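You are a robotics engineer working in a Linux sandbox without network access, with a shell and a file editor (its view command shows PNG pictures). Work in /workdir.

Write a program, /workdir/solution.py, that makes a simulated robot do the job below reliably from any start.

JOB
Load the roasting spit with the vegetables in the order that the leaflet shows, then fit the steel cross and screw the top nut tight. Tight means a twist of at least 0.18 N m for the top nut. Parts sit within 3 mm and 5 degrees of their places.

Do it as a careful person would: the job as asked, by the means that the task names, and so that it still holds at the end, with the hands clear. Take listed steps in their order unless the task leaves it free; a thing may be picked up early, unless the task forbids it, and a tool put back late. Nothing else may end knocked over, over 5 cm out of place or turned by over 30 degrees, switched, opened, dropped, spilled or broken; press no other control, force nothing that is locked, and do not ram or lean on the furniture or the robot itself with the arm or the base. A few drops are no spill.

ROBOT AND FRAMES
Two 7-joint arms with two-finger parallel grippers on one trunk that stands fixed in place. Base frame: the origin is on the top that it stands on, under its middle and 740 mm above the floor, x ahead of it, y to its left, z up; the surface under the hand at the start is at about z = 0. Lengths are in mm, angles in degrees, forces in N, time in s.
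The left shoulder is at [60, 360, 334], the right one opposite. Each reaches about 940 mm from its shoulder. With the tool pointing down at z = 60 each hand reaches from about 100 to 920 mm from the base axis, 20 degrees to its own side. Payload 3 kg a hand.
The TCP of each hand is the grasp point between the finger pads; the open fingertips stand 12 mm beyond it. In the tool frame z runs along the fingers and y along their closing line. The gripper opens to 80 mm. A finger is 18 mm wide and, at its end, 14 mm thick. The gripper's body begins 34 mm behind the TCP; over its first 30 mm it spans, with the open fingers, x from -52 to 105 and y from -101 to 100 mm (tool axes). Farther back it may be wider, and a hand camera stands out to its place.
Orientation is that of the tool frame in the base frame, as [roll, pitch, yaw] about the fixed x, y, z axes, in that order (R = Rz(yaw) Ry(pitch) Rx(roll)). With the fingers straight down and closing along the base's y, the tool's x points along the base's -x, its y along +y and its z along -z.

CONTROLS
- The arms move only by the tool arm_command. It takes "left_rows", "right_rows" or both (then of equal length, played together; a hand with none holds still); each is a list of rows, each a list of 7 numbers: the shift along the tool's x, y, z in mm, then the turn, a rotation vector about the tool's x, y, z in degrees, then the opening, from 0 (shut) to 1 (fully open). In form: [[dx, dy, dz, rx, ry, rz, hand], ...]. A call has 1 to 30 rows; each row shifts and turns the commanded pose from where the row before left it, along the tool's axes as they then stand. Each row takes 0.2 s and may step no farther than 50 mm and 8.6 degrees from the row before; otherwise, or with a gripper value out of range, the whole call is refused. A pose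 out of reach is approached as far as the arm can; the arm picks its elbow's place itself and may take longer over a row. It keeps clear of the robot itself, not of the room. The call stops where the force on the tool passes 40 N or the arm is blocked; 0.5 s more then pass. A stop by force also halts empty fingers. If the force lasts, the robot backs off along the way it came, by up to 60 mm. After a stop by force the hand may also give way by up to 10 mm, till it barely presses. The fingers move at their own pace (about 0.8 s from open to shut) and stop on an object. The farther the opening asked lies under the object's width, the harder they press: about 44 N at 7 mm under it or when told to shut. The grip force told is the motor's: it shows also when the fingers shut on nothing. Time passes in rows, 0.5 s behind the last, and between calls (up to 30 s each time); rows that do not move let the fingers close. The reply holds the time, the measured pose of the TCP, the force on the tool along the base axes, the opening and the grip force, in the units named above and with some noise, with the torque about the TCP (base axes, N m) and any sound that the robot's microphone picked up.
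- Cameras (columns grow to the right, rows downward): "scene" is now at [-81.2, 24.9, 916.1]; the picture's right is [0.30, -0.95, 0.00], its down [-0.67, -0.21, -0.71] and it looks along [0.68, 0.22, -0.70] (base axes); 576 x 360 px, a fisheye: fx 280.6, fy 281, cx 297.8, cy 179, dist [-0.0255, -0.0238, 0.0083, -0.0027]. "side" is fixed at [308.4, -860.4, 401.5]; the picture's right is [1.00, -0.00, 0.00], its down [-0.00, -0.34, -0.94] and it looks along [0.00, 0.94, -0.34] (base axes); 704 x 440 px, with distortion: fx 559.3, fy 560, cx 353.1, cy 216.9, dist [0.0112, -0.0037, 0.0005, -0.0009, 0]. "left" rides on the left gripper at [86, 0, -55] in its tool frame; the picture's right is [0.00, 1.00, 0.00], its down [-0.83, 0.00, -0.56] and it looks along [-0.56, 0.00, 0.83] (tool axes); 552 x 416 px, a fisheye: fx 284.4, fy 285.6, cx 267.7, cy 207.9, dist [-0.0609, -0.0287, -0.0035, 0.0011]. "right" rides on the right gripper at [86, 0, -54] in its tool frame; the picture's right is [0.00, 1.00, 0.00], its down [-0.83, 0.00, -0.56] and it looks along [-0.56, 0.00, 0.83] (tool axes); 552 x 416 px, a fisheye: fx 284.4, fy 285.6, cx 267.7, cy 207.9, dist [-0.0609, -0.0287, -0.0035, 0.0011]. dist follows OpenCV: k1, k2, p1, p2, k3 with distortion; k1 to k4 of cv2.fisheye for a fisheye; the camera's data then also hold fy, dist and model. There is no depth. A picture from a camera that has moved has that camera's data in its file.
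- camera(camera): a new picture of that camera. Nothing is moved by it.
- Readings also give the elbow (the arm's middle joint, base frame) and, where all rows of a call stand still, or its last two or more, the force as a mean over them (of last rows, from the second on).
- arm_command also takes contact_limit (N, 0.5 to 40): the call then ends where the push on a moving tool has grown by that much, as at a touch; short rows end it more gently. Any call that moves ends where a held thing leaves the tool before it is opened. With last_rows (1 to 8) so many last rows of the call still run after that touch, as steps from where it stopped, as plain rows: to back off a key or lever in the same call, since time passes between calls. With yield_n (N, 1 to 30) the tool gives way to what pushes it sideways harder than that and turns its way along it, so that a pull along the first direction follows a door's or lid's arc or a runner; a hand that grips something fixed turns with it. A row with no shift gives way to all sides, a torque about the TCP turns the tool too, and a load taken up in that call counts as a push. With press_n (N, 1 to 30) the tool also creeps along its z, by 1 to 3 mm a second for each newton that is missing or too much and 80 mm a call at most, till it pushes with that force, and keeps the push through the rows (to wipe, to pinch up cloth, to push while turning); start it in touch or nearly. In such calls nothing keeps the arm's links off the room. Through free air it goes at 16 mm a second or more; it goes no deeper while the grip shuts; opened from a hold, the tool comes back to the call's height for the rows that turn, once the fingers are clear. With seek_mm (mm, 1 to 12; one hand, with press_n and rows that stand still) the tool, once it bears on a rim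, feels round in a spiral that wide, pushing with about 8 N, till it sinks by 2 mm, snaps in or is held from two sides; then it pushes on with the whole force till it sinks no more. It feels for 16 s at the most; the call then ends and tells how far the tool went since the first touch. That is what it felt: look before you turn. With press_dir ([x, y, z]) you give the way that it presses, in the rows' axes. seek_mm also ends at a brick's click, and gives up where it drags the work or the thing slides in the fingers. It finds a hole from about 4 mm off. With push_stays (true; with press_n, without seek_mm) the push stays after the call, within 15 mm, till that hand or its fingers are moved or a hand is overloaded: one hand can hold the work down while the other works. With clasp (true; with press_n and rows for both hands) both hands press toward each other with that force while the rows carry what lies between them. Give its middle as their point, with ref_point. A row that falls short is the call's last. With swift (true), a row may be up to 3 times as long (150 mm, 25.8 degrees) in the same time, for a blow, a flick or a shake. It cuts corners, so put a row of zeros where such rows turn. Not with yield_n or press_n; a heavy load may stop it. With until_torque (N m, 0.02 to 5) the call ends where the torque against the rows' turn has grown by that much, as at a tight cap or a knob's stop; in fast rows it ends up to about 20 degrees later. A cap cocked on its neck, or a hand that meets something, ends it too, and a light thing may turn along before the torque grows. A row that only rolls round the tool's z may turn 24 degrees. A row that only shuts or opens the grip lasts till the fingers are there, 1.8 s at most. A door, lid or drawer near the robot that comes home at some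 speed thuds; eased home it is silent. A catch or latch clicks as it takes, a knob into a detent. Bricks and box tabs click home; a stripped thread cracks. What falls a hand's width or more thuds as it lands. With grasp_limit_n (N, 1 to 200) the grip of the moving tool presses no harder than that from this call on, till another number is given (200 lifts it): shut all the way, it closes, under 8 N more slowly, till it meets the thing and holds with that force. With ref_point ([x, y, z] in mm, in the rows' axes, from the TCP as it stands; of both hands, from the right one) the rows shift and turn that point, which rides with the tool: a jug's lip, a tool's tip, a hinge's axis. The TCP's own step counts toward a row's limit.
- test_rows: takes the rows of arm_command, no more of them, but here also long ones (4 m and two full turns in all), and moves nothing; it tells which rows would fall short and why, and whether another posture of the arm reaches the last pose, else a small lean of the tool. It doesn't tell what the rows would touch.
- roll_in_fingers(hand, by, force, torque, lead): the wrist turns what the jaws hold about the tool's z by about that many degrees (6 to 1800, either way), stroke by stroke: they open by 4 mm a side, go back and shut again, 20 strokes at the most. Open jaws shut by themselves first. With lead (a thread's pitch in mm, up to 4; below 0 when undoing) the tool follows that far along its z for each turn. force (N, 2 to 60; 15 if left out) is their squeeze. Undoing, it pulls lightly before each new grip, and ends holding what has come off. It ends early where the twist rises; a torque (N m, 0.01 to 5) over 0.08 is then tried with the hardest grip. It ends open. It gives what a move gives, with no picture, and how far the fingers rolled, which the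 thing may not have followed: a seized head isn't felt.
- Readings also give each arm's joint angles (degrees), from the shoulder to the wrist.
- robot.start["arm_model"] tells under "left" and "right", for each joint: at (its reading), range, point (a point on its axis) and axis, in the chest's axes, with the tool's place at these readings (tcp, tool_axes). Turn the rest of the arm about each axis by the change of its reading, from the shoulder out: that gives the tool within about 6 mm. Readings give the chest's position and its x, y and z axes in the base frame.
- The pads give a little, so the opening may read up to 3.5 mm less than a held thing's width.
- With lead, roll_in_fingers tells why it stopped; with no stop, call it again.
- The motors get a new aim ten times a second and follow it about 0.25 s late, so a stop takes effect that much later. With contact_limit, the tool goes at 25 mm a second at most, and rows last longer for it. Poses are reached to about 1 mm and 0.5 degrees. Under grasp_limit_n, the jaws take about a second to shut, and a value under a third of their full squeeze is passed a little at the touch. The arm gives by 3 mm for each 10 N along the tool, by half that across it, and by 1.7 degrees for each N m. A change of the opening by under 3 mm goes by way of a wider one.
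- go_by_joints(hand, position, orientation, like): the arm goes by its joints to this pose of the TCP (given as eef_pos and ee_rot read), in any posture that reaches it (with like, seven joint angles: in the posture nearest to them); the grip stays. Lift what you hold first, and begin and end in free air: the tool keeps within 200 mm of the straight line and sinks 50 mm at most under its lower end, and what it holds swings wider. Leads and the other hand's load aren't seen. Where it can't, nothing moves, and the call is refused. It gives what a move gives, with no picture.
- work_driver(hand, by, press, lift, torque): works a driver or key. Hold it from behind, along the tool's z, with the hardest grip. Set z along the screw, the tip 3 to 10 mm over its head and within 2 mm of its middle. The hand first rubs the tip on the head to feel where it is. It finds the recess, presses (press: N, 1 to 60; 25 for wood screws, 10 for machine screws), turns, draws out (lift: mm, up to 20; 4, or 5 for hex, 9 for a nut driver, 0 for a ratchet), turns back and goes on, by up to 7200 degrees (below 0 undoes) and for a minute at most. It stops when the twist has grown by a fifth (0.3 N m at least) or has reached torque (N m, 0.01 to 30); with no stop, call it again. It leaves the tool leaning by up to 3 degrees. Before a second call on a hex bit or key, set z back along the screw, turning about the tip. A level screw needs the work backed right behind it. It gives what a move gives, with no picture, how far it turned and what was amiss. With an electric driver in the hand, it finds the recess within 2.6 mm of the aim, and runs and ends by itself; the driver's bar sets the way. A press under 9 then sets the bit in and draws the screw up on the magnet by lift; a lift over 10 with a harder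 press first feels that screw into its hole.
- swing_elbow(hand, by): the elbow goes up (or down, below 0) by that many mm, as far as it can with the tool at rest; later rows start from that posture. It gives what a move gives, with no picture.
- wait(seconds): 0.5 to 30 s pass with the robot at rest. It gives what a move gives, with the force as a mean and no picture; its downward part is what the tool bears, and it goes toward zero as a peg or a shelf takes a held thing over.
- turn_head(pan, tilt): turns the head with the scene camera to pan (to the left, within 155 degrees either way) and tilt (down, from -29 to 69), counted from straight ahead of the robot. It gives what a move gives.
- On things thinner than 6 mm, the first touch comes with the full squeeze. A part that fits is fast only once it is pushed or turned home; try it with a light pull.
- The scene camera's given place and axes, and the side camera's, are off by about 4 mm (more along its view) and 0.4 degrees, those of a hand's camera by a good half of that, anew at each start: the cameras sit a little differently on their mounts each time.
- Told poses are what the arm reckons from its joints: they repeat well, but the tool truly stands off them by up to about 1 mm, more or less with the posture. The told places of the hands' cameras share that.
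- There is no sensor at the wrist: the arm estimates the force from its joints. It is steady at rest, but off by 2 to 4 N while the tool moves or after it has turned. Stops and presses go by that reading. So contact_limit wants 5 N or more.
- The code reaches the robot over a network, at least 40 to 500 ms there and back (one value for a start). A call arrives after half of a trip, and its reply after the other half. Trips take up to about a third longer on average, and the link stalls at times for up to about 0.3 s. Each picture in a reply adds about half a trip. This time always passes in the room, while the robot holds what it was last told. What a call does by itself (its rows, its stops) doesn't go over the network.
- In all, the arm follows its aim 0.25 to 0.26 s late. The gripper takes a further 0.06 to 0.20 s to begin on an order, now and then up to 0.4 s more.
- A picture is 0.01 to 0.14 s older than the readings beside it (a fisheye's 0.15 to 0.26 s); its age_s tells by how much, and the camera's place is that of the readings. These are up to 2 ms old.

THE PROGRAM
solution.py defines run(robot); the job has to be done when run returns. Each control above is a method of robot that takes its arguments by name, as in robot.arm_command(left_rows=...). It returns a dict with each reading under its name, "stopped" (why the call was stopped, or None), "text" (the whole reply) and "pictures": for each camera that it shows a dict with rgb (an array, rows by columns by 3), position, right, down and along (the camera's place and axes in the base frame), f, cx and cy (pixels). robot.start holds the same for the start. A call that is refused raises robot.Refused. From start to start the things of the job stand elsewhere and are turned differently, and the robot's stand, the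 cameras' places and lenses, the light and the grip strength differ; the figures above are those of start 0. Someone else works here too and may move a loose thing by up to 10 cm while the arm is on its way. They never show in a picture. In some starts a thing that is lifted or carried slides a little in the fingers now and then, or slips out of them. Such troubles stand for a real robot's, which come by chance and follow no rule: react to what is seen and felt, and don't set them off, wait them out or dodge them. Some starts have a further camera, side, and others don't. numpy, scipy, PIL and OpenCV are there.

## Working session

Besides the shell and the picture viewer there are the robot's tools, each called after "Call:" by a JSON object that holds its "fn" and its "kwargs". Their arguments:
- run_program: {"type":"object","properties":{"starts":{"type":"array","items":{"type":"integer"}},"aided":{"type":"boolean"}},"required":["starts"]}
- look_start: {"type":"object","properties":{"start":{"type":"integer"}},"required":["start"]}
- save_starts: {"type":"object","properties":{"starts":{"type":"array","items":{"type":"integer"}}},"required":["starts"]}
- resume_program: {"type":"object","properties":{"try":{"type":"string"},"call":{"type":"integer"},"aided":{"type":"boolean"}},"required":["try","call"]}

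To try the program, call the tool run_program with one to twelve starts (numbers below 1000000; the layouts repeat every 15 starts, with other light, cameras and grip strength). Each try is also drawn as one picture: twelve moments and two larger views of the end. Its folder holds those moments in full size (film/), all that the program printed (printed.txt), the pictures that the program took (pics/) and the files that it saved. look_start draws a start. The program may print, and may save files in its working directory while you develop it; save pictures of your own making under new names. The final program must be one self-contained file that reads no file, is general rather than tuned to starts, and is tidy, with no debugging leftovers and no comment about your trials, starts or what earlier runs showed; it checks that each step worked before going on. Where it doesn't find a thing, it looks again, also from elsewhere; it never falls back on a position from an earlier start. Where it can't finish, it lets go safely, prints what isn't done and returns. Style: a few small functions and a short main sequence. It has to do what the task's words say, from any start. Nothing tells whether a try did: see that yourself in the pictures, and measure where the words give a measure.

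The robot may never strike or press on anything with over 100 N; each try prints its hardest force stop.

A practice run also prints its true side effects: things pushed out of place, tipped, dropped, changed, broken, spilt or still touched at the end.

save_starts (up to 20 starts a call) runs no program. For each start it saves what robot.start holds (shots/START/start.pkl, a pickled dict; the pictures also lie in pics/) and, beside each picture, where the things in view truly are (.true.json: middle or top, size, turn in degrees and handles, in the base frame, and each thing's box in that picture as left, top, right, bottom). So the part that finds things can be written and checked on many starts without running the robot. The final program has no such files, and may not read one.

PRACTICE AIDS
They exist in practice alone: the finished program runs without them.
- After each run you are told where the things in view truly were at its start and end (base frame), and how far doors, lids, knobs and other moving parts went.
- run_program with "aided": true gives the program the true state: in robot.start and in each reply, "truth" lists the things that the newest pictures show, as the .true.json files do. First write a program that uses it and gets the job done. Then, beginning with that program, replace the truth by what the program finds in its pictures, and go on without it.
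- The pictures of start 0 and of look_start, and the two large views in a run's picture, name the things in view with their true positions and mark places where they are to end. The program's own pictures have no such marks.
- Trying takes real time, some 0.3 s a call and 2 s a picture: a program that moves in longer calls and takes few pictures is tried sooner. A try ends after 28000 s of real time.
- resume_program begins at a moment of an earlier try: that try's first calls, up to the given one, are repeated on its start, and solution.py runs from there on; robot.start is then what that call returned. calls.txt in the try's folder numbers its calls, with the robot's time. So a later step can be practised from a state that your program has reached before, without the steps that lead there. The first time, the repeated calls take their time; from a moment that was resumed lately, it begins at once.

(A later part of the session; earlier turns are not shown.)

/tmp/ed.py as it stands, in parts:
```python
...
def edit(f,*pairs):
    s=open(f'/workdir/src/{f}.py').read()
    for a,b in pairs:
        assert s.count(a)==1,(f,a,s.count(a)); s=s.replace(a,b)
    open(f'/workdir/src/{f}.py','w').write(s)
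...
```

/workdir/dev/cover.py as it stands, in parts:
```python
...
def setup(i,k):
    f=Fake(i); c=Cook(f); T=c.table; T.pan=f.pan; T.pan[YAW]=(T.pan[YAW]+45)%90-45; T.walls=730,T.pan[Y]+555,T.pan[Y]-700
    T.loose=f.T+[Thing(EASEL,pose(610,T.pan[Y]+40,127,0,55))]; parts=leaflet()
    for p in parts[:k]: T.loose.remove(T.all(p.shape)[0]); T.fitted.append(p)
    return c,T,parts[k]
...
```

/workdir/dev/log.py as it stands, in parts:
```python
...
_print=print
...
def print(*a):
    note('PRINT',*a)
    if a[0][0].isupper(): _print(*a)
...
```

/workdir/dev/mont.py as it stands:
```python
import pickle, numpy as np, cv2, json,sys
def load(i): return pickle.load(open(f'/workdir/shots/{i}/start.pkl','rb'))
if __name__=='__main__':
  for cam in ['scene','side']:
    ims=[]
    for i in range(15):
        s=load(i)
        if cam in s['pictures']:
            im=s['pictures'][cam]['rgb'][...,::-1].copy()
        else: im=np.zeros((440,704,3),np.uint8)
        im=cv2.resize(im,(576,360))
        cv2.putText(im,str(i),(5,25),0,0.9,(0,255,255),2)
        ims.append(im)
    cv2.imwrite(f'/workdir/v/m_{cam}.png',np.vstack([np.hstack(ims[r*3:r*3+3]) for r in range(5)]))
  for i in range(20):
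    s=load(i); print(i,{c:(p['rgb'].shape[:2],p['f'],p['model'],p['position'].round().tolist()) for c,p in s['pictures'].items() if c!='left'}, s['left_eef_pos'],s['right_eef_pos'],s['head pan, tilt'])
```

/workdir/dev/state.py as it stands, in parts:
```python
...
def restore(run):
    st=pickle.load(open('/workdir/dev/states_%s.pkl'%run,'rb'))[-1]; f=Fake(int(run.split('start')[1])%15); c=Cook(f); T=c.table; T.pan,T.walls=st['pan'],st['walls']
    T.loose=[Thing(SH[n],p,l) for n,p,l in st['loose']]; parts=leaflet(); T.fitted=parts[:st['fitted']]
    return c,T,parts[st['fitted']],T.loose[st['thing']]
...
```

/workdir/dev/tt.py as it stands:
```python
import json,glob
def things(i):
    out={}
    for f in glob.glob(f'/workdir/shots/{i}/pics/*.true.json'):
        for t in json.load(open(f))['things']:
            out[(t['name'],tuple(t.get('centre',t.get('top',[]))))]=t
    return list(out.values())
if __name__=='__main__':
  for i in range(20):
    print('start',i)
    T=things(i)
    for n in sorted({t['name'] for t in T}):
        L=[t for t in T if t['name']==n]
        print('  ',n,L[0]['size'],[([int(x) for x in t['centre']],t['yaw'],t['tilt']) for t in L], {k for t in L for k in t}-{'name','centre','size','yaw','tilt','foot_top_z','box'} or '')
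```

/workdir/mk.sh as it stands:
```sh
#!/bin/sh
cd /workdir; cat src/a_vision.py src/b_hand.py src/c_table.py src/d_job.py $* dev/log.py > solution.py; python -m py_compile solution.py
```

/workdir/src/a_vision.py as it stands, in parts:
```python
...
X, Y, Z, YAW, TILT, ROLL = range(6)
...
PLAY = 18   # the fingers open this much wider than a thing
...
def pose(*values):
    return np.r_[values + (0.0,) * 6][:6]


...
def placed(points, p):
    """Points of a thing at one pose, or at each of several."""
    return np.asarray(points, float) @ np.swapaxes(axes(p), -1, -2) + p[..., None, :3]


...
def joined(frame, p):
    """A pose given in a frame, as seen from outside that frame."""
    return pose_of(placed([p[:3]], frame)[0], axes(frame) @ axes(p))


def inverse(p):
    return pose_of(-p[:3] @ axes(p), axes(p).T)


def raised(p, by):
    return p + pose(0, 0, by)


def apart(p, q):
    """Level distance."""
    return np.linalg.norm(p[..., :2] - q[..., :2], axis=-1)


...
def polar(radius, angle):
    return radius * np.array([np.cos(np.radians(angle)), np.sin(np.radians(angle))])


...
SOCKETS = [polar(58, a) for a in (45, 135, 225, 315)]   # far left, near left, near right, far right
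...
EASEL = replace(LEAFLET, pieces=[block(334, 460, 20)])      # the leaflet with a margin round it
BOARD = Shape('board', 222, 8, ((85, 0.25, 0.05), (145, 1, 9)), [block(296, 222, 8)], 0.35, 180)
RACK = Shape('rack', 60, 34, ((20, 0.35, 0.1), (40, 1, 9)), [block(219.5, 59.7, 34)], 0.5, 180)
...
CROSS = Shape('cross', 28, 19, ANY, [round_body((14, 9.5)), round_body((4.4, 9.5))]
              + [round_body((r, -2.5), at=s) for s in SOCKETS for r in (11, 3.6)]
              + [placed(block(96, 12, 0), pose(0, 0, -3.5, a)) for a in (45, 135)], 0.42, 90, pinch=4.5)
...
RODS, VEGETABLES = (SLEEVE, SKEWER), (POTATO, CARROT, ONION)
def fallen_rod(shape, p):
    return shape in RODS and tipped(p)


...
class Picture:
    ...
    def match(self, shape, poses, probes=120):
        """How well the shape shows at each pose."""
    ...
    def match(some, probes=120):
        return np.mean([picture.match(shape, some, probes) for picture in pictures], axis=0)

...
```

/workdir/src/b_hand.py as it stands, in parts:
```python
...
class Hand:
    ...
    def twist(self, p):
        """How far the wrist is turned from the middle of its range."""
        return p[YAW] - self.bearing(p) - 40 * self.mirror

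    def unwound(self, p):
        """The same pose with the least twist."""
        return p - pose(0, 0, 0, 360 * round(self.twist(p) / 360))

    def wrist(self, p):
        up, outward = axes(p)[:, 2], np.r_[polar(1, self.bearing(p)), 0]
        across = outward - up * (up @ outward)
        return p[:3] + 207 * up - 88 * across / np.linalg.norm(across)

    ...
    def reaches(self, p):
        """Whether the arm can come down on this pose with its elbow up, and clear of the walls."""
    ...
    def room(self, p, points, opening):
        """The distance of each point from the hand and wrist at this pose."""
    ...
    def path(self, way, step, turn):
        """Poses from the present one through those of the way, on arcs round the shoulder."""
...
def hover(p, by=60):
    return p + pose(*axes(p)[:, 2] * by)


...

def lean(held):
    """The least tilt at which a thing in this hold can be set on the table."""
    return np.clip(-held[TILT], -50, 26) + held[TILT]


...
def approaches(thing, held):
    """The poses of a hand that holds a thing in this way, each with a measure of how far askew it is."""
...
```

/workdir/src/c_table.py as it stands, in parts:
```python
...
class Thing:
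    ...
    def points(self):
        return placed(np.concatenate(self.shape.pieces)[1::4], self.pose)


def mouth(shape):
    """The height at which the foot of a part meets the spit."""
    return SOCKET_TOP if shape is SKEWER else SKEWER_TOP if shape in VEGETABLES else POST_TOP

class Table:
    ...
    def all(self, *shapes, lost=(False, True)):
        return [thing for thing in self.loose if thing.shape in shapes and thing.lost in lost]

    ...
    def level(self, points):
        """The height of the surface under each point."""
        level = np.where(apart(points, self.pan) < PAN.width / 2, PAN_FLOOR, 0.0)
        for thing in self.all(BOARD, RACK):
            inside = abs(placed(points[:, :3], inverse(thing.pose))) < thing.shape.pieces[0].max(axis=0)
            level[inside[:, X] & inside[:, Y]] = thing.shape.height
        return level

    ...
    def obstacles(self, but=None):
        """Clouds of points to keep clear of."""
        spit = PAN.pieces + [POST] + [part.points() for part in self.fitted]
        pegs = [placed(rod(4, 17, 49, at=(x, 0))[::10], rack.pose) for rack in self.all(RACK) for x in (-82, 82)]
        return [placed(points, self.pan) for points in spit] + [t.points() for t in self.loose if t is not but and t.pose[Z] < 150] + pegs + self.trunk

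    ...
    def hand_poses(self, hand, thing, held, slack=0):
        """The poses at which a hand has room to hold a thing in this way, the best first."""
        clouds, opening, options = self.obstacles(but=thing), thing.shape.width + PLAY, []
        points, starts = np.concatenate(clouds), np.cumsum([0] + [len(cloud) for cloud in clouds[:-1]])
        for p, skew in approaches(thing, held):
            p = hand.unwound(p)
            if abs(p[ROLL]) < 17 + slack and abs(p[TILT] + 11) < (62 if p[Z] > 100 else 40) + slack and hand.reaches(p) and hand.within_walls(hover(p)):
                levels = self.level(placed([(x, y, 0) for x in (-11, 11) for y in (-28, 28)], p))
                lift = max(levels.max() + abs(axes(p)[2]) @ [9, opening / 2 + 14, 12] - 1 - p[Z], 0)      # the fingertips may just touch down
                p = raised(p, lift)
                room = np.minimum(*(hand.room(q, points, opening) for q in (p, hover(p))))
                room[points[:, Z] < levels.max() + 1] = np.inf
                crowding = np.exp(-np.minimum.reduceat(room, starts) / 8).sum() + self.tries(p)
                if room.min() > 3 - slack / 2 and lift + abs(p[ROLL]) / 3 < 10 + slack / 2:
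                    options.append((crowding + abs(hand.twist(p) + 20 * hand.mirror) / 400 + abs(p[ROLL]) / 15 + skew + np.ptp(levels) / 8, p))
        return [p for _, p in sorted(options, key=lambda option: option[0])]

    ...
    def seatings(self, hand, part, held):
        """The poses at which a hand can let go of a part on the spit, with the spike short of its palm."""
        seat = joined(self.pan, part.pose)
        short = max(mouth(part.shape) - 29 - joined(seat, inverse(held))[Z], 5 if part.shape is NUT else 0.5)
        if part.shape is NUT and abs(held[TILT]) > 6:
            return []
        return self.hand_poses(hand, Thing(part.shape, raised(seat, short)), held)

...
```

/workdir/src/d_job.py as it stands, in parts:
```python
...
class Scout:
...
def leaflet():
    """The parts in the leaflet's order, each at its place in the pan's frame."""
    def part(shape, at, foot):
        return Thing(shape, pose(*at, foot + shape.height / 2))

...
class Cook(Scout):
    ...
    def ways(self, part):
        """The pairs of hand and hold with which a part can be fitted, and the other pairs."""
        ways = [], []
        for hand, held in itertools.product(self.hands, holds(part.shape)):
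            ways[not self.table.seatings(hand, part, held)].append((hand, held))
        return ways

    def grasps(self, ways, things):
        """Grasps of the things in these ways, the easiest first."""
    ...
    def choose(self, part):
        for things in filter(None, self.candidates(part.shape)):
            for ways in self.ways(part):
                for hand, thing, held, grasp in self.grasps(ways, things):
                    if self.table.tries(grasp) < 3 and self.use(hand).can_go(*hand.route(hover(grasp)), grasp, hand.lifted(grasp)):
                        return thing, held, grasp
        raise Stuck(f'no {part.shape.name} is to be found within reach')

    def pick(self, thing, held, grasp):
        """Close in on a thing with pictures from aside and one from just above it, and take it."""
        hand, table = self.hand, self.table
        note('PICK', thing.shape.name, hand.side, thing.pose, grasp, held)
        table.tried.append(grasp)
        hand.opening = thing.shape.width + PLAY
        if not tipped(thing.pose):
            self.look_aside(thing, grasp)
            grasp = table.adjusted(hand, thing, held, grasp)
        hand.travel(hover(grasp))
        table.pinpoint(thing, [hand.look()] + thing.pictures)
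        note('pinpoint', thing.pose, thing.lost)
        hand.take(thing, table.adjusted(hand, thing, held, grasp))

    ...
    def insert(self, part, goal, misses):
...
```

```bash
cd /workdir && cat dev/drops.py dev/rodset.py dev/rodins.py | cut -c1-240 | head -60; cat dev/resume_nut.py; ls runs | sed 's/_.*//' | uniq -c | tr '\n' ';'
```

```text
from vis import *
import re
rows=[]
for d in sorted(glob.glob(f'/workdir/runs/{sys.argv[1]}_*')):
    r=Run(d); want=None; row=[]; n=0; txt=[]
    for l in open(d+'/log.txt'):
        m=re.match(r'\s+#(\d+) camera',l)
        if 'slipped out' in l: want=l.split()[1][:-1]
        if l.startswith('PRINT'): txt.append(l.split()[1][:2]+':'+('slip' if 'slipped' in l else l.split(':')[-1].strip()[:14]))
        if m and want:
            n=int(m[1]); im=np.ascontiguousarray(nice(r.data(n)['rgb'])[20:270,60:400]); im=cv2.resize(im,None,fx=.75,fy=.75,interpolation=cv2.INTER_AREA); cv2.putText(im,f'{d[-2:]} {n} {want}',(3,14),0,.5,(0,255,0),1); row.append(im); want
    rows+=row; print(d[-7:],*txt)
tile(rows,6)
from vis import *
import re
def scene(r,upto):
    """table as the program knew it (from the log's pictures)"""
    T=Table(); T.trunk+=[rod(85,0,400,at=(60,y)) for y in(360,-360)]; T.find_pan(r.pic(r.ns[0])); n=0; pans=[]
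    for l in open(r.d+'/log.txt'):
        m=re.match(r'\s+#(\d+)',l)
        if m: n=int(m[1])
        if l.startswith('pan ['): pans.append((n,np.array(l[5:l.index(']')].split(),float)[:6]))
    for (n,p),s in zip(pans[:2],((20,300),(20,-240))):
        T.pan=p; T.update(r.pic(min(k for k in r.ns if k>n)),p+pose(*s),260,True)
    T.pan=[p for n,p in pans if n<upto][-1]
    tr=r.truth[upto]
    for t in T.all(*RODS): t.lost=not any(np.linalg.norm(np.subtract(x['centre'],t.pose[:3]))<9 for x in tr)
    for x in tr:
        if 'skewer' in x['name'] or 'sleeve' in x['name']:
            p=joined(inverse(T.pan),pose(*x['centre']))
            if x['tilt']<5 and np.hypot(*p[:2])<62: T.fitted.append(Thing(SKEWER if 'skewer' in x['name'] else SLEEVE,p))
    return dict(pan=T.pan,walls=T.walls,loose=[(t.shape.name,t.pose,t.lost) for t in T.loose],fitted=[(t.shape.name,t.pose) for t in T.fitted])
if __name__=='__main__':
    E=pickle.load(open('rodset.pkl','rb')) if os.path.exists('rodset.pkl') else []
    for d in sorted(sum((glob.glob(f'/workdir/runs/{a}_*') for a in sys.argv[1:]),[])):
        r=Run(d); eps={}
        for n in r.ns:
            for t in r.truth[n]:
                if ('skewer' in t['name'] or 'sleeve' in t['name']) and 160>t['tilt']>20 and t['centre'][2]<90:
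                    k=next((k for k in eps if np.linalg.norm(np.subtract(k[1:],t['centre']))<3),(t['name'][-6:],*t['centre'])); eps.setdefault(k,[t,[]])[1].append(n)
        for k,(t,ns) in eps.items():
            if len(ns)<3: continue
            sh=SKEWER if k[0]=='skewer' else SLEEVE; pics=[r.pic(n) for n in ns[:14]]; pics=[p for p in pics if p.shows(np.array([k[1:]]))]
            sc=lambda P:np.mean([p.follows(p.outline(sh,P[len(P)//2]),P,120) for p in pics],axis=0)
            P=around(pose(*k[1:],0,0,t['tilt']),(YAW,180,1)); p=P[np.argmax(np.mean([q.match(sh,P) for q in pics],axis=0))]
            P=alongside(p,(X,2,.5),(Z,3,1),(YAW,2,.5),(ROLL,2,1)); s=sc(P); p=P[s.argmax()]
            print(d[-11:],k,t['tilt'],p,round(s.max(),2),len(pics)); E.append(dict(run=d,shape=k[0],pose=p,ns=ns,scene=scene(r,ns[0])))
    pickle.dump(E,open('rodset.pkl','wb'))
import re,glob,sys,numpy as np
for f in sorted(glob.glob('/workdir/runs/0[123][0-9]_*/log.txt')):
    if int(f.split('/')[-2][:3])<int(sys.argv[1]): continue
    out=[];cur=None
    for l in open(f):
        if l.startswith('PICK'): cur=None
        m=re.match(r'INSERT (skewer|sleeve) (\w+) \[(.*)\] \[(.*)\]',l)
        if m:
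            t=float(m[4].split()[4])
            if cur is None: cur=[m[1][:2]+m[2][0].upper()+'%d'%t+':']; out.append(cur)
            cur.append('i')
        if cur is None: continue
def _bearings(self):
    t=self.table; t.pan=pose(*PANP); t.walls=736,PANP[1]+555,PANP[1]-700; t.fitted=_leaflet()[:-1]; h=self.hand=self.hands[1]
    h.load=t.all(NUT)[0]; h.held=pose(0,0,HELD); h.opening=0; h.grasp=h.pose; h.look(); yaw=h.pose[YAW]
    for dx,dy in (0,2),(0,0),(0,-1),(0,-2),(0,-3),(0,-4),(0,-5),(0,-6),(0,-8),(2,-3.5),(-2,-3.5),(3,-3.5),(-3.5,-3.5):
        p=pose(PANP[0]+dx,PANP[1]+dy,207,yaw); h.move(p); h.move(p); h.try_move(raised(p,-14),step=2,contact_limit=7); note('PROBE',dx,dy,h.measured())
        if dy in(2,0): h.look()
        h.move(p)
Cook.get_bearings=_bearings; _leaflet=leaflet; leaflet=lambda:[]; Cook.clear_hands=lambda s:0
PANP=(278.7,270.6,0,6.2); HELD=-9.1
      1 002;      1 003;      1 004;      1 005;      1 006;      1 007;     12 008;      4 009;      4 010;     12 011;      1 012;      3 013;     12 014;     12 015;      7 016;     12 017;     12 018;      1 019;      1 020;      1 021;      3 022;     12 023;     12 024;      4 025;      3 026;     12 027;
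```

```bash
cd /workdir && python - <<'E'
import glob,re,numpy as np
np.set_printoptions(precision=0,suppress=True)
for d in sorted(glob.glob('runs/0[12]*')):
    try: L=open(d+'/log.txt').read().split('\n')
    except: continue
    pan=None; pend=None; last=None; inj=False
    for l in L:
        if l.startswith('pan ['): pan=np.array(l.split('[')[1].split(']')[0].split(),float)[:2]
        if l.startswith('INJECT'): inj=True
        m=re.match(r'\s+#\d+ \S+ arm_ (\w) .*?\[(.*?)\]',l)
        if m: last=m.group(1),m.group(2)
        if re.match('PRINT (sleeve|skewer): it slipped',l):
            if pend: print(*pend,'-')
            pend=[d[5:],l.split()[1],'inj' if inj else 'REAL','pan',pan,'hand',last]; inj=False
        if pend and (l.startswith('inspected') and 'False' in l or l.startswith('PICK')):
            p=np.array(l.split('[')[1].split(']')[0].split(),float)
            if l.startswith('inspected'): print(*pend,p,'dpan %.0f'%np.linalg.norm(p[:2]-pan)); pend=None
    if pend: print(*pend,'-')
E
```

```text
014_start15 sleeve: REAL pan [282. -10.] hand ('r', '426.1, -393.0, 323.7') -
014_start23 skewer: REAL pan [278. 269.] hand ('r', '403.2, -6.5, 321.2') -
015_start0 sleeve: inj pan [282. -10.] hand ('r', '425.7, -393.5, 212.5') -
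015_start0 skewer: inj pan [282. -10.] hand ('r', '419.4, -228.5, 214.0') -
015_start0 skewer: inj pan [282. -10.] hand ('r', '421.2, -266.7, 224.6') -
015_start1 skewer: inj pan [271. -24.] hand ('r', '409.8, -232.8, 205.0') -
015_start1 skewer: inj pan [271. -24.] hand ('r', '398.3, -311.4, 227.7') -
015_start10 skewer: inj pan [299. -22.] hand ('r', '413.6, -194.7, 219.7') -
015_start10 skewer: inj pan [299. -22.] hand ('r', '396.0, -314.8, 330.3') [ 304. -284.   23.   68.    0.   75.] dpan 262
015_start11 sleeve: inj pan [368.  45.] hand ('r', '429.9, -340.0, 311.8') [400. 405.  10.  12.   0.  81.] dpan 361
015_start12 sleeve: inj pan [313.  90.] hand ('r', '355.3, 24.8, 326.0') [390. 494.   9.   6.   0.  86.] dpan 411
015_start3 sleeve: inj pan [287. -13.] hand ('r', '412.7, -356.7, 286.0') -
015_start4 sleeve: inj pan [260. -20.] hand ('r', '331.5, -80.6, 326.4') -
015_start5 sleeve: inj pan [349. -20.] hand ('r', '446.0, -241.5, 324.2') -
015_start6 sleeve: inj pan [323. -35.] hand ('r', '398.1, -220.9, 325.7') [ 284. -191.   10.  -32.    0.   90.] dpan 160
015_start6 skewer: inj pan [323. -35.] hand ('r', '421.2, -228.9, 271.5') -
015_start6 skewer: inj pan [323. -35.] hand ('r', '402.1, -193.3, 329.9') -
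015_start7 skewer: inj pan [318. 265.] hand ('r', '427.8, 23.7, 315.2') -
015_start7 skewer: inj pan [318. 265.] hand ('l', '390.5, 169.1, 329.1') -
015_start8 sleeve: inj pan [344. 303.] hand ('r', '392.2, -52.7, 268.7') [358. 512.   6.   2.   0.  96.] dpan 209
015_start9 skewer: inj pan [270. 178.] hand ('r', '399.8, -80.3, 317.5') -
015_start9 skewer: inj pan [270. 178.] hand ('r', '397.0, -121.2, 299.6') -
017_start37 skewer: REAL pan [318. 265.] hand ('r', '428.3, 24.5, 328.8') [332.  26.  20.  87.   0.  75.] dpan 239
018_start50 skewer: REAL pan [349. -20.] hand ('r', '395.2, 12.0, 329.8') [396.  98.   9.  38.   0.  94.] dpan 128
018_start50 skewer: REAL pan [349. -20.] hand ('l', '382.7, 113.7, 261.2') [370. 117.  11.  41.   0.  94.] dpan 139
023_start0 sleeve: inj pan [282. -10.] hand ('r', '410.6, -187.7, 326.1') [ 447. -206.   43.  -11.    0.   90.] dpan 256
023_start0 skewer: inj pan [282. -10.] hand ('r', '396.2, -97.4, 328.7') -
023_start0 skewer: inj pan [282. -10.] hand ('r', '379.3, -121.5, 329.2') [392. -92.   4.  10.   0.  90.] dpan 137
023_start1 skewer: inj pan [271. -24.] hand ('r', '356.8, -112.8, 329.1') -
023_start1 skewer: inj pan [271. -24.] hand ('r', '347.6, -183.9, 329.3') [ 325. -190.    4.   16.    0.   92.] dpan 175
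023_start10 sleeve: inj pan [300. -22.] hand ('r', '393.1, -361.1, 321.5') -
023_start10 skewer: inj pan [300. -22.] hand ('r', '407.2, -235.2, 329.3') -
023_start10 skewer: inj pan [300. -22.] hand ('r', '328.0, -72.6, 328.4') [349. -67.  27.  14.   0.  84.] dpan 66
023_start11 sleeve: inj pan [320.  -5.] hand ('r', '428.5, -338.4, 321.4') -
023_start11 skewer: inj pan [320.  -5.] hand ('r', '280.5, -48.1, 328.2') [297. -43.  22.  44.   0.  84.] dpan 45
023_start2 sleeve: REAL pan [342. -23.] hand ('r', '402.8, -347.0, 321.4') -
023_start2 skewer: inj pan [342. -23.] hand ('r', '382.0, 20.3, 329.0') -
023_start2 skewer: inj pan [342. -23.] hand ('r', '302.2, -65.3, 329.7') [ 357. -112.   29.   20.    0.   80.] dpan 90
023_start3 sleeve: inj pan [288. -13.] hand ('r', '413.3, -355.2, 323.8') -
023_start3 skewer: inj pan [288. -13.] hand ('r', '357.5, -114.5, 329.9') -
023_start3 skewer: inj pan [288. -13.] hand ('r', '405.2, -309.6, 328.4') [ 452. -193.    5.    0.    0.   90.] dpan 244
023_start4 skewer: inj pan [260. -20.] hand ('r', '213.8, 15.0, 331.2') -
023_start4 skewer: inj pan [260. -20.] hand ('r', '224.1, -66.9, 329.3') [250. -39.  14.  46.   0.  87.] dpan 21
023_start5 skewer: inj pan [349. -20.] hand ('r', '396.6, 12.6, 328.7') -
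023_start5 skewer: inj pan [349. -20.] hand ('r', '397.4, -181.2, 329.3') [ 389. -146.   34.   20.    0.   86.] dpan 131
023_start6 sleeve: inj pan [323. -35.] hand ('r', '391.8, -195.5, 324.7') [ 405. -206.   45.  -18.    0.   90.] dpan 190
023_start6 skewer: inj pan [323. -34.] hand ('r', '362.0, 8.5, 329.7') -
023_start6 skewer: inj pan [323. -34.] hand ('r', '283.7, -77.5, 329.4') [ 320. -100.   27.   24.    0.   84.] dpan 67
023_start7 skewer: inj pan [319. 265.] hand ('r', '413.5, 133.0, 329.1') -
023_start7 skewer: inj pan [319. 265.] hand ('r', '426.3, 64.1, 328.5') [393. 163.  34.  20.   0.  84.] dpan 127
023_start8 sleeve: inj pan [279. 269.] hand ('r', '359.5, 99.9, 323.6') -
023_start8 skewer: inj pan [279. 269.] hand ('r', '346.4, 170.2, 329.3') [354. 180.  26.  26.   0. 108.] dpan 117
023_start8 skewer: inj pan [279. 269.] hand ('r', '320.3, 2.7, 273.9') [328.  35.   5. -14.   0.  92.] dpan 239
023_start9 skewer: inj pan [270. 177.] hand ('r', '334.9, 89.8, 329.1') [380. 101.   5.  -6.   0.  90.] dpan 134
023_start9 skewer: inj pan [270. 177.] hand ('l', '330.9, -29.0, 299.4') [ 319. -100.    5.  -41.    0.   90.] dpan 281
024_start60 skewer: REAL pan [282. -11.] hand ('r', '394.6, -97.8, 330.6') -
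024_start60 skewer: REAL pan [282. -11.] hand ('r', '422.0, -266.3, 329.4') [423. -26.   5. -10.   0.  88.] dpan 142
024_start67 skewer: REAL pan [245. 227.] hand ('r', '428.1, 21.6, 330.7') [468.   6.   3.   2.   0.  93.] dpan 313
024_start67 skewer: REAL pan [245. 227.] hand ('r', '203.0, 188.1, 330.1') [442.  56.  33.  17.   0.  75.] dpan 261
024_start70 sleeve: REAL pan [299. -23.] hand ('r', '393.7, -360.1, 321.4') -
027_start73 skewer: REAL pan [265.  -8.] hand ('r', '396.5, -82.2, 329.4') [369.  21.   3.  12.   0.  90.] dpan 108
027_start78 sleeve: REAL pan [287. -13.] hand ('r', '412.9, -356.0, 324.1') [ 226. -452.    9.   44.    0.   88.] dpan 444
027_start82 skewer: REAL pan [318. 265.] hand ('r', '278.3, 307.8, 330.7') [218. 368.  20.  44.   0.  76.] dpan 144
027_start83 sleeve: REAL pan [278. 269.] hand ('r', '391.1, -52.3, 322.2') [467. -62.  30.  80.   0. 108.] dpan 381
```

```bash
cd /workdir && grep -h SHOWN runs/02[5-7]*/log.txt | cut -c1-140 | head -24; cat > dev/cover2.py <<'E'
from cover import *
def height(T,P):
    h=T.level(P); r=apart(P,T.pan); h[(r>93)&(r<101)]=27
    for s in SOCKETS: h[apart(P,joined(T.pan,pose(*s)))<13]=200 if any(apart(p.pose,pose(*s))<1 for p in T.fitted) else 90
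    h[r<12]=200
    for t in T.loose:
        if t.shape in (BOARD,RACK,EASEL) or t.lost: continue
        pts=t.points(); d,i=KDTree(pts[:,:2]).query(P[:,:2]); h[d<7]=200 if t.shape is not CROSS else 8
    return h
def rest(T,shape,xy,yaw):
    s=np.linspace(-shape.height/2,shape.height/2,76); u=polar(1,yaw-90); P=np.c_[xy+s[:,None]*u,0*s]
    h=np.max([height(T,P+np.r_[polar(k*(shape.width/2-2),yaw),0]) for k in(-1,0,1)],axis=0)
    if h.max()>80: return None
    a=np.radians(np.arange(-21,21.1,.5)); z=(h[None]-np.tan(a)[:,None]*s).max(1)+1e-3*abs(a); k=z.argmin()
    if k in(0,len(a)-1): return None
    return pose(*xy,z[k]+shape.width/2,yaw,0,90-np.degrees(a[k]))
def cases(n,seed=0):
    rng=np.random.default_rng(seed); out=[]
    while len(out)<n:
        i=int(rng.choice([0,1,2,3,4,5,6,7,8,9,11,13,14])); k=int(rng.integers(5)); c,T,part=setup(i,k); t=T.all(part.shape)[0]; a=t.pose[:2].copy(); t.lost=True
        b=joined(T.pan,part.pose)[:2]
        for _ in range(50):
            foot=a+(b-a)*rng.uniform(0,1)+rng.normal(0,30,2); yaw=rng.normal(20,35)+180*rng.integers(2)
            p=rest(T,part.shape,foot+polar(rng.uniform(20,110),yaw+90),yaw)
            if p is not None: out.append((i,k,p)); break
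    return out
if __name__=='__main__':
    fn='/workdir/dev/cases.pkl'
    if not os.path.exists(fn): _pk=__import__('pickle'); _pk.dump(cases(160),open(fn,'wb'))
    E=__import__('pickle').load(open(fn,'rb')); C=collections.Counter(); t0=time.time(); a=int(sys.argv[1]); only=eval(sys.argv[2]) if len(sys.argv)>2 else range(len(E))
    for j in list(only)[a::2]:
        i,k,p=E[j]; c,T,part=setup(i,k); t=T.all(part.shape)[0]; t.pose=p
        r=next((n for n,w in enumerate(c.ways(part)) if any(c.grasps(w,[t]))),'none'); C[r]+=1
        if r=='none': sys.stdout.write('%d L%d k%d %s dpan %.0f drack %.0f\n'%(j,i,k,p.round(),apart(p,T.pan),apart(p,T.all(RACK)[0].pose)))
    sys.stdout.write('%s %.0f\n'%(C,time.time()-t0))
E
cd dev; export OMP_NUM_THREADS=1; timeout 200 python cover2.py 0 "[0]"; (timeout 350 python cover2.py 0 >/tmp/c0 2>&1 & timeout 350 python cover2.py 1 >/tmp/c1 2>&1; wait); cat /tmp/c0 /tmp/c1
```

```text
SHOWN [ 41.1   0.  -41.4   0.   49.    0. ] [-1.  0.  0.  0.  5.  0.] 0.8040864505402329
SHOWN [ 46.9   0.  -32.8   0.   59.    0. ] [ 5.   0.  -3.   0.   7.5  0. ] 0.5462106161557755
SHOWN [-22.6   0.  -54.8   0.  -24.8   0. ] [-2.   0.  -1.   0.  -4.5  0. ] 0.5323358846681431
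SHOWN [-22.1   0.  -55.    0.  -24.3   0. ] [-5.  0. -5.  0. -5.  0.] 0.555183415093551
SHOWN [-23.    0.  -54.4   0.  -25.1   0. ] [ 0.   0.  -1.   0.  -6.5  0. ] 0.5259833313783594
SHOWN [-22.5   0.  -54.1   0.  -25.    0. ] [ 3.  0.  6.  0. -4.  0.] 0.5151662950686153
SHOWN [-32.5   0.  -49.6   0.  -35.3   0. ] [-4.   0.  -1.   0.   5.5  0. ] 0.5467409452258353
SHOWN [-23.2   0.  -54.8   0.  -25.1   0. ] [-4.  0. -5.  0. -5.  0.] 0.5550489123101672
SHOWN [-32.1   0.  -48.9   0.  -35.1   0. ] [-1.  0. -2.  0.  5.  0.] 0.5675745902902634
SHOWN [-31.5   0.  -50.1   0.  -35.    0. ] [-3.   0.   1.   0.   5.5  0. ] 0.5888786011433615
SHOWN [-32.1   0.  -49.4   0.  -35.1   0. ] [0. 0. 1. 0. 6. 0.] 0.5496468850079496
SHOWN [-22.5   0.  -54.7   0.  -24.9   0. ] [ 2.  0.  2.  0. -4.  0.] 0.5493917663762901
SHOWN [-32.2   0.  -50.    0.  -35.1   0. ] [-3.   0.  -4.   0.   4.5  0. ] 0.5735492984186268
SHOWN [-32.2   0.  -50.8   0.  -35.    0. ] [-6.   0.  -4.   0.  -4.5  0. ] 0.7652863417362097
SHOWN [ 48.    0.  -33.1   0.   59.1   0. ] [-2.   0.  -4.   0.  -3.5  0. ] 0.8426707297053471
SHOWN [ 51.3   0.  -24.9   0.   68.8   0. ] [ 0.   0.  -6.   0.  -0.5  0. ] 0.5263747382332434
SHOWN [-32.3   0.  -49.5   0.  -35.1   0. ] [-1.  0.  3.  0.  7.  0.] 0.5254516721694985
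SHOWN [-22.5   0.  -54.7   0.  -24.8   0. ] [ 5.  0.  2.  0. -6.  0.] 0.5272915174865245
SHOWN [ 51.7   0.  -24.9   0.   69.    0. ] [ 2.   0.  -2.   0.  -2.5  0. ] 0.676308423592547
SHOWN [ 34.4   0.  -48.6   0.   37.2   0. ] [-5.  0. -1.  0. -3.  0.] 0.5315345671126578
SHOWN [ 36.    0.  -47.4   0.   39.2   0. ] [-1.   0.  -1.   0.  -7.5  0. ] 0.4661217287563237
SHOWN [ 48.1   0.  -33.9   0.   59.    0. ] [ 2.   0.  -1.   0.   0.5  0. ] 0.7805049642923071
SHOWN [ 46.2   0.  -33.1   0.   58.8   0. ] [ 4.   0.  -2.   0.   8.5  0. ] 0.43285969542125896
SHOWN [ 51.4   0.  -24.9   0.   69.    0. ] [ 2.  0. -1.  0. -8.  0.] 0.47772543650252697
Counter({1: 1}) 2
18 L5 k0 [ 515. -292.    9.  206.    0.   90.] dpan 318 drack 81
32 L5 k3 [ 399. -343.   29.  199.    0.  108.] dpan 327 drack 56
42 L6 k1 [ 480. -221.    3.  190.    0.   90.] dpan 244 drack 86
60 L13 k1 [ 388. -238.    3.  156.    0.   90.] dpan 262 drack 69
90 L7 k2 [332. 277.  15.   1.   0.  90.] dpan 18 drack 275
104 L0 k2 [302.   1.  15.   1.   0.  90.] dpan 23 drack 322
128 L2 k0 [ 349. -313.    9.  166.    0.   90.] dpan 290 drack 84
152 L11 k0 [ 416. -124.    9.  257.    0.   90.] dpan 154 drack 135
Counter({1: 47, 0: 25, 'none': 8}) 217
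1 L5 k4 [ 396. -300.    3.    1.    0.   90.] dpan 284 drack 38
13 L4 k1 [496. -80.  25. -64.   0.  74.] dpan 243 drack 119
15 L11 k2 [220.  26.  28. 132.   0.  72.] dpan 104 drack 351
23 L5 k3 [ 324. -144.    3.   82.    0.   90.] dpan 126 drack 190
41 L7 k2 [377.  45.   3. 185.   0.  90.] dpan 228 drack 58
51 L5 k1 [ 449. -117.    3.  140.    0.   90.] dpan 139 drack 182
57 L0 k2 [313.  -5.  23. -47.   0.  96.] dpan 31 drack 312
83 L0 k1 [263.   2.  15. 188.   0.  90.] dpan 22 drack 339
87 L13 k0 [ 382. -260.   27.   -2.    0.   76.] dpan 280 drack 55
93 L11 k3 [ 356. -217.    3.  192.    0.   90.] dpan 216 drack 81
97 L8 k3 [259. 276.  15.  10.   0.  90.] dpan 20 drack 291
103 L2 k0 [ 354. -329.    9.  181.    0.   90.] dpan 306 drack 89
113 L2 k1 [ 476. -245.    3.  182.    0.   90.] dpan 260 drack 62
131 L6 k3 [ 453. -339.    3.  171.    0.   90.] dpan 331 drack 78
137 L11 k4 [ 464. -300.    3.  185.    0.   90.] dpan 329 drack 56
Counter({1: 43, 0: 22, 'none': 15}) 226
```

```bash
cd /workdir && cat dev/ed.py && python - <<'E'
import sys; sys.path.insert(0,'/workdir/dev')
from ed import *
edit('b_hand',('''def lean(held):''','''def awkward_holds(shape):
    """Further holds, for a rod that has fallen into a tight spot."""
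    return [inverse(hover(pose(0, 0, along, 0, tilt), 5)) for along in np.linspace(0, shape.height / 2 - 5, 11)
            for tilt in (-89, -77, -66, -54, -42, 42, 54, 66, 77) if shape in RODS]


def lean(held):'''))
edit('c_table',('''        return placed(np.concatenate(self.shape.pieces)[1::4], self.pose)
''','''        return placed(np.concatenate(self.shape.pieces)[1::4], self.pose)

    def opening(self):
        """How wide the fingers open for it; a fallen rod often lies close to other things."""
        return self.shape.width + (PLAY / 2 if fallen_rod(self.shape, self.pose) else PLAY)
'''),('self.obstacles(but=thing), thing.shape.width + PLAY, []','self.obstacles(but=thing), thing.opening(), []'))
edit('d_job',('hand.opening = thing.shape.width + PLAY','hand.opening = thing.opening()'),
('''            for ways in self.ways(part):
''','''            for ways in *self.ways(part), itertools.product(self.hands, awkward_holds(part.shape)):
'''))
E
./mk.sh; cd dev; sed -i 's/enumerate(c.ways(part))/enumerate([*c.ways(part),itertools.product(c.hands,awkward_holds(part.shape))])/' cover2.py
cat > c2.sh <<'E'
export OMP_NUM_THREADS=1; cd /workdir/dev; (timeout 550 python cover2.py 0 "$1" >/tmp/c0 2>&1 & timeout 550 python cover2.py 1 "$1" >/tmp/c1 2>&1; wait); cat /tmp/c0 /tmp/c1
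E
sh c2.sh "[18,32,42,60,90,104,128,152,1,13,15,23,41,51,57,83,87,93,97,103,113,131,137]"
cat > st2.py <<'E'
from state import *
from fake import _print
for run in sys.argv[1:]:
    c,T,part,t=restore(run)
    for n,w in enumerate([*c.ways(part),itertools.product(c.hands,awkward_holds(part.shape))]):
        t0=time.time()
        for hand,_,held,g in itertools.islice(c.grasps(w,[t]),8):
            P=np.concatenate(T.obstacles(but=t)); P=P[P[:,Z]>1]
            _print(run,n,hand.side,inverse(held)[[2,4]],g,'room %.1f'%hand.room(g,P,t.opening()).min(),'seat',len(T.seatings(hand,part,held)))
        _print('%.1fs'%(time.time()-t0))
E
python st2.py 027_start73 027_start82
```

```text
import re
def edit(f,*pairs):
    s=open(f'/workdir/src/{f}.py').read()
    for a,b in pairs:
        assert s.count(a)==1,(f,a,s.count(a)); s=s.replace(a,b)
    open(f'/workdir/src/{f}.py','w').write(s)
def between(f,a,b,new):
    s=open(f'/workdir/src/{f}.py').read(); assert s.count(a)==1,(a,s.count(a)); i=s.index(a); j=s.index(b,i)
    open(f'/workdir/src/{f}.py','w').write(s[:i]+new+s[j:])
42 L6 k1 [ 480. -221.    3.  190.    0.   90.] dpan 244 drack 86
128 L2 k0 [ 349. -313.    9.  166.    0.   90.] dpan 290 drack 84
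1 L5 k4 [ 396. -300.    3.    1.    0.   90.] dpan 284 drack 38
41 L7 k2 [377.  45.   3. 185.   0.  90.] dpan 228 drack 58
57 L0 k2 [313.  -5.  23. -47.   0.  96.] dpan 31 drack 312
87 L13 k0 [ 382. -260.   27.   -2.    0.   76.] dpan 280 drack 55
113 L2 k1 [ 476. -245.    3.  182.    0.   90.] dpan 260 drack 62
137 L11 k4 [ 464. -300.    3.  185.    0.   90.] dpan 329 drack 56
Counter({'none': 8, 2: 4}) 84
60 L13 k1 [ 388. -238.    3.  156.    0.   90.] dpan 262 drack 69
104 L0 k2 [302.   1.  15.   1.   0.  90.] dpan 23 drack 322
103 L2 k0 [ 354. -329.    9.  181.    0.   90.] dpan 306 drack 89
Counter({2: 5, 'none': 3, 1: 3}) 55
0.4s
0.5s
027_start73 2 left [73.7 42. ] [386.3 -50.2  13.7 -76.1 -48.   -0. ] room 3.5 seat 8
4.6s
0.5s
0.7s
3.7s
```

```bash
cd /workdir/dev && grep -n "PRINT\|INSERT" ../runs/027_start82/log.txt ../runs/027_start73/log.txt | cut -c1-150; cat > /tmp/x.py <<'E'
import sys; sys.path.insert(0,'/workdir/dev')
from state import *
from fake import _print
for run in sys.argv[1:]:
  c,T,part,thing=restore(run); _print(run,T.pan,len(T.fitted),thing.pose)
  clouds=T.obstacles(but=thing); opening=thing.opening(); out=[]
  for hand,held in itertools.product(c.hands,awkward_holds(part.shape)):
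    for p,skew in approaches(thing,held):
        p=hand.unwound(p)
        if abs(p[ROLL])<17 and abs(p[TILT]+11)<50:
            rooms=[min(hand.room(q,cl[cl[:,Z]>1],opening).min() for q in (raised(p,max(0,14-p[Z])),hover(p))) for cl in clouds]; k=np.argmin(rooms)
            if rooms[k]>0: out.append((-rooms[k],hand.side,str(inverse(held)[[2,4]].round()),str(p.round()),'reach',hand.reaches(p),'twist %d'%hand.twist(p),'wrist %d %d'%(np.hypot(*(hand.wrist(p)-hand.shoulder)[:2]),np.linalg.norm(hand.wrist(p)-hand.shoulder)),str(clouds[k].mean(0).round())))
  _print(len(out))
  for o in sorted(out)[:200:8]: _print('%.0f'%-o[0],*o[1:])
E
python /tmp/x.py 027_start82 027_start73
```

```text
../runs/027_start82/log.txt:134:INSERT sleeve right [318.2 265.7 147.   87.7   0.3   0. ] [ -0.8   0.  -59.8   0.   -0.3   0. ]
../runs/027_start82/log.txt:170:INSERT skewer right [361.  304.9 146.9  72.7   0.    0. ] [ -0.5   0.  -59.4   0.   -0.    0. ]
../runs/027_start82/log.txt:212:INSERT skewer right [278.7 308.2 148.3 117.7   0.    0. ] [ -0.4   0.  -60.8   0.   -0.    0. ]
../runs/027_start82/log.txt:215:PRINT skewer: it slipped out of the fingers
../runs/027_start82/log.txt:278:INSERT skewer right [278.6 308.5 146.8 117.7   0.    0. ] [ -0.8   0.  -59.3   0.   -0.    0. ]
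../runs/027_start82/log.txt:321:INSERT skewer right [275.7 226.4 147.4  72.7  -0.1   0. ] [ -0.4   0.  -59.9   0.    0.1   0. ]
../runs/027_start82/log.txt:496:PRINT Stopped: no skewer is to be found within reach. Not fitted: skewer, onion, potato, onion, potato, carrot, carrot
../runs/027_start73/log.txt:130:INSERT sleeve right [264.9  -7.8 147.   76.    0.2   0. ] [ -0.3   0.  -59.4   0.   -0.2   0. ]
../runs/027_start73/log.txt:166:INSERT skewer right [305.2  34.  147.1  76.    0.1   0. ] [ -0.3   0.  -59.6   0.   -0.1   0. ]
../runs/027_start73/log.txt:168:PRINT skewer: it slipped out of the fingers
../runs/027_start73/log.txt:215:INSERT skewer right [305.1  33.7 147.1  76.    0.1   0. ] [  0.1   0.  -59.6   0.   -0.1   0. ]
../runs/027_start73/log.txt:263:INSERT skewer right [223.3  32.1 146.5 121.   -0.1   0. ] [  0.5   0.  -59.    0.    0.1   0. ]
../runs/027_start73/log.txt:307:INSERT skewer right [224.4 -50.1 146.9  76.   -0.1   0. ] [  0.6   0.  -59.4   0.    0.1   0. ]
../runs/027_start73/log.txt:501:PRINT Stopped: no skewer is to be found within reach. Not fitted: skewer, onion, potato, onion, potato, carrot, carrot
027_start82 [318.2 265.2   0.   -2.3   0.    0. ] 4 [218.2 368.3  20.   44.5   0.   76.5]
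4
5 right [22. 77.] [233. 355.  30. -49.   1. -15.] reach False twist -165 wrist 694 699 [279. 308.  87.]
027_start73 [264.9  -7.9   0.    1.    0.    0. ] 4 [368.6  21.4   3.   12.5   0.   90. ]
52
7 left [72. 66.] [385. -49.   7. -84. -23. -16.] reach True twist 7 wrist 541 551 [265.  -8.  27.]
5 right [ 70. -89.] [385. -47.   8. 102.   1.  15.] reach True twist 18 wrist 410 424 [265.  -8.  27.]
4 right [ 64. -77.] [384. -41.   8.  99.  13.  15.] reach True twist 14 wrist 392 411 [265.  -8.  27.]
4 right [50. 77.] [359.  71.   8. 106. -13.  15.] reach True twist 10 wrist 511 521 [385. 144.  27.]
3 left [57. 77.] [ 357.   77.    8. -254.  -13.   15.] reach False twist -170 wrist 320 347 [385. 144.  27.]
2 right [58. 66.] [382. -35.   7. -84. -23. -16.] reach False twist -169 wrist 377 404 [265.  -8.  27.]
0 left [37. 66.] [ 362.   58.    7. -251.  -23.   16.] reach False twist -165 wrist 306 346 [265.  -8.  27.]
```

```bash
cd /workdir/dev && cat > /tmp/y.py <<'E'
import sys; sys.path.insert(0,'/workdir/dev')
from state import *
from fake import _print
for run,k in ('027_start73',1),('027_start82',2):
    c,T,part,t=restore(run); T.fitted=T.fitted[:k]; part=leaflet()[k]
    for n,w in enumerate([*c.ways(part),itertools.product(c.hands,awkward_holds(part.shape))]):
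        for hand,_,held,g in itertools.islice(c.grasps(w,[t]),4):
            P=np.concatenate(T.obstacles(but=t)); P=P[P[:,Z]>1]
            _print(run,n,hand.side,inverse(held)[[2,4]],g,'room %.1f'%hand.room(g,P,t.opening()).min(),'seat',len(T.seatings(hand,part,held)))
E
python /tmp/y.py; sed -i 's/i,k,p=E\[j\]; c,T/i,k,p=E[j]; k=k and int(os.environ.get("K",k)); c,T/' cover2.py; K=4 sh c2.sh "[42,1,41,57,113,137,60,104]"
```

```text
027_start73 2 left [73.7 42. ] [386.3 -50.2  13.7 -76.1 -48.   -0. ] room 3.5 seat 10
41 L7 k4 [377.  45.   3. 185.   0.  90.] dpan 228 drack 58
113 L2 k4 [ 476. -245.    3.  182.    0.   90.] dpan 260 drack 62
60 L13 k4 [ 388. -238.    3.  156.    0.   90.] dpan 262 drack 69
Counter({'none': 3, 1: 1}) 23
1 L5 k4 [ 396. -300.    3.    1.    0.   90.] dpan 284 drack 38
57 L0 k4 [313.  -5.  23. -47.   0.  96.] dpan 31 drack 312
137 L11 k4 [ 464. -300.    3.  185.    0.   90.] dpan 329 drack 56
104 L0 k4 [302.   1.  15.   1.   0.  90.] dpan 23 drack 322
Counter({'none': 4}) 28
```

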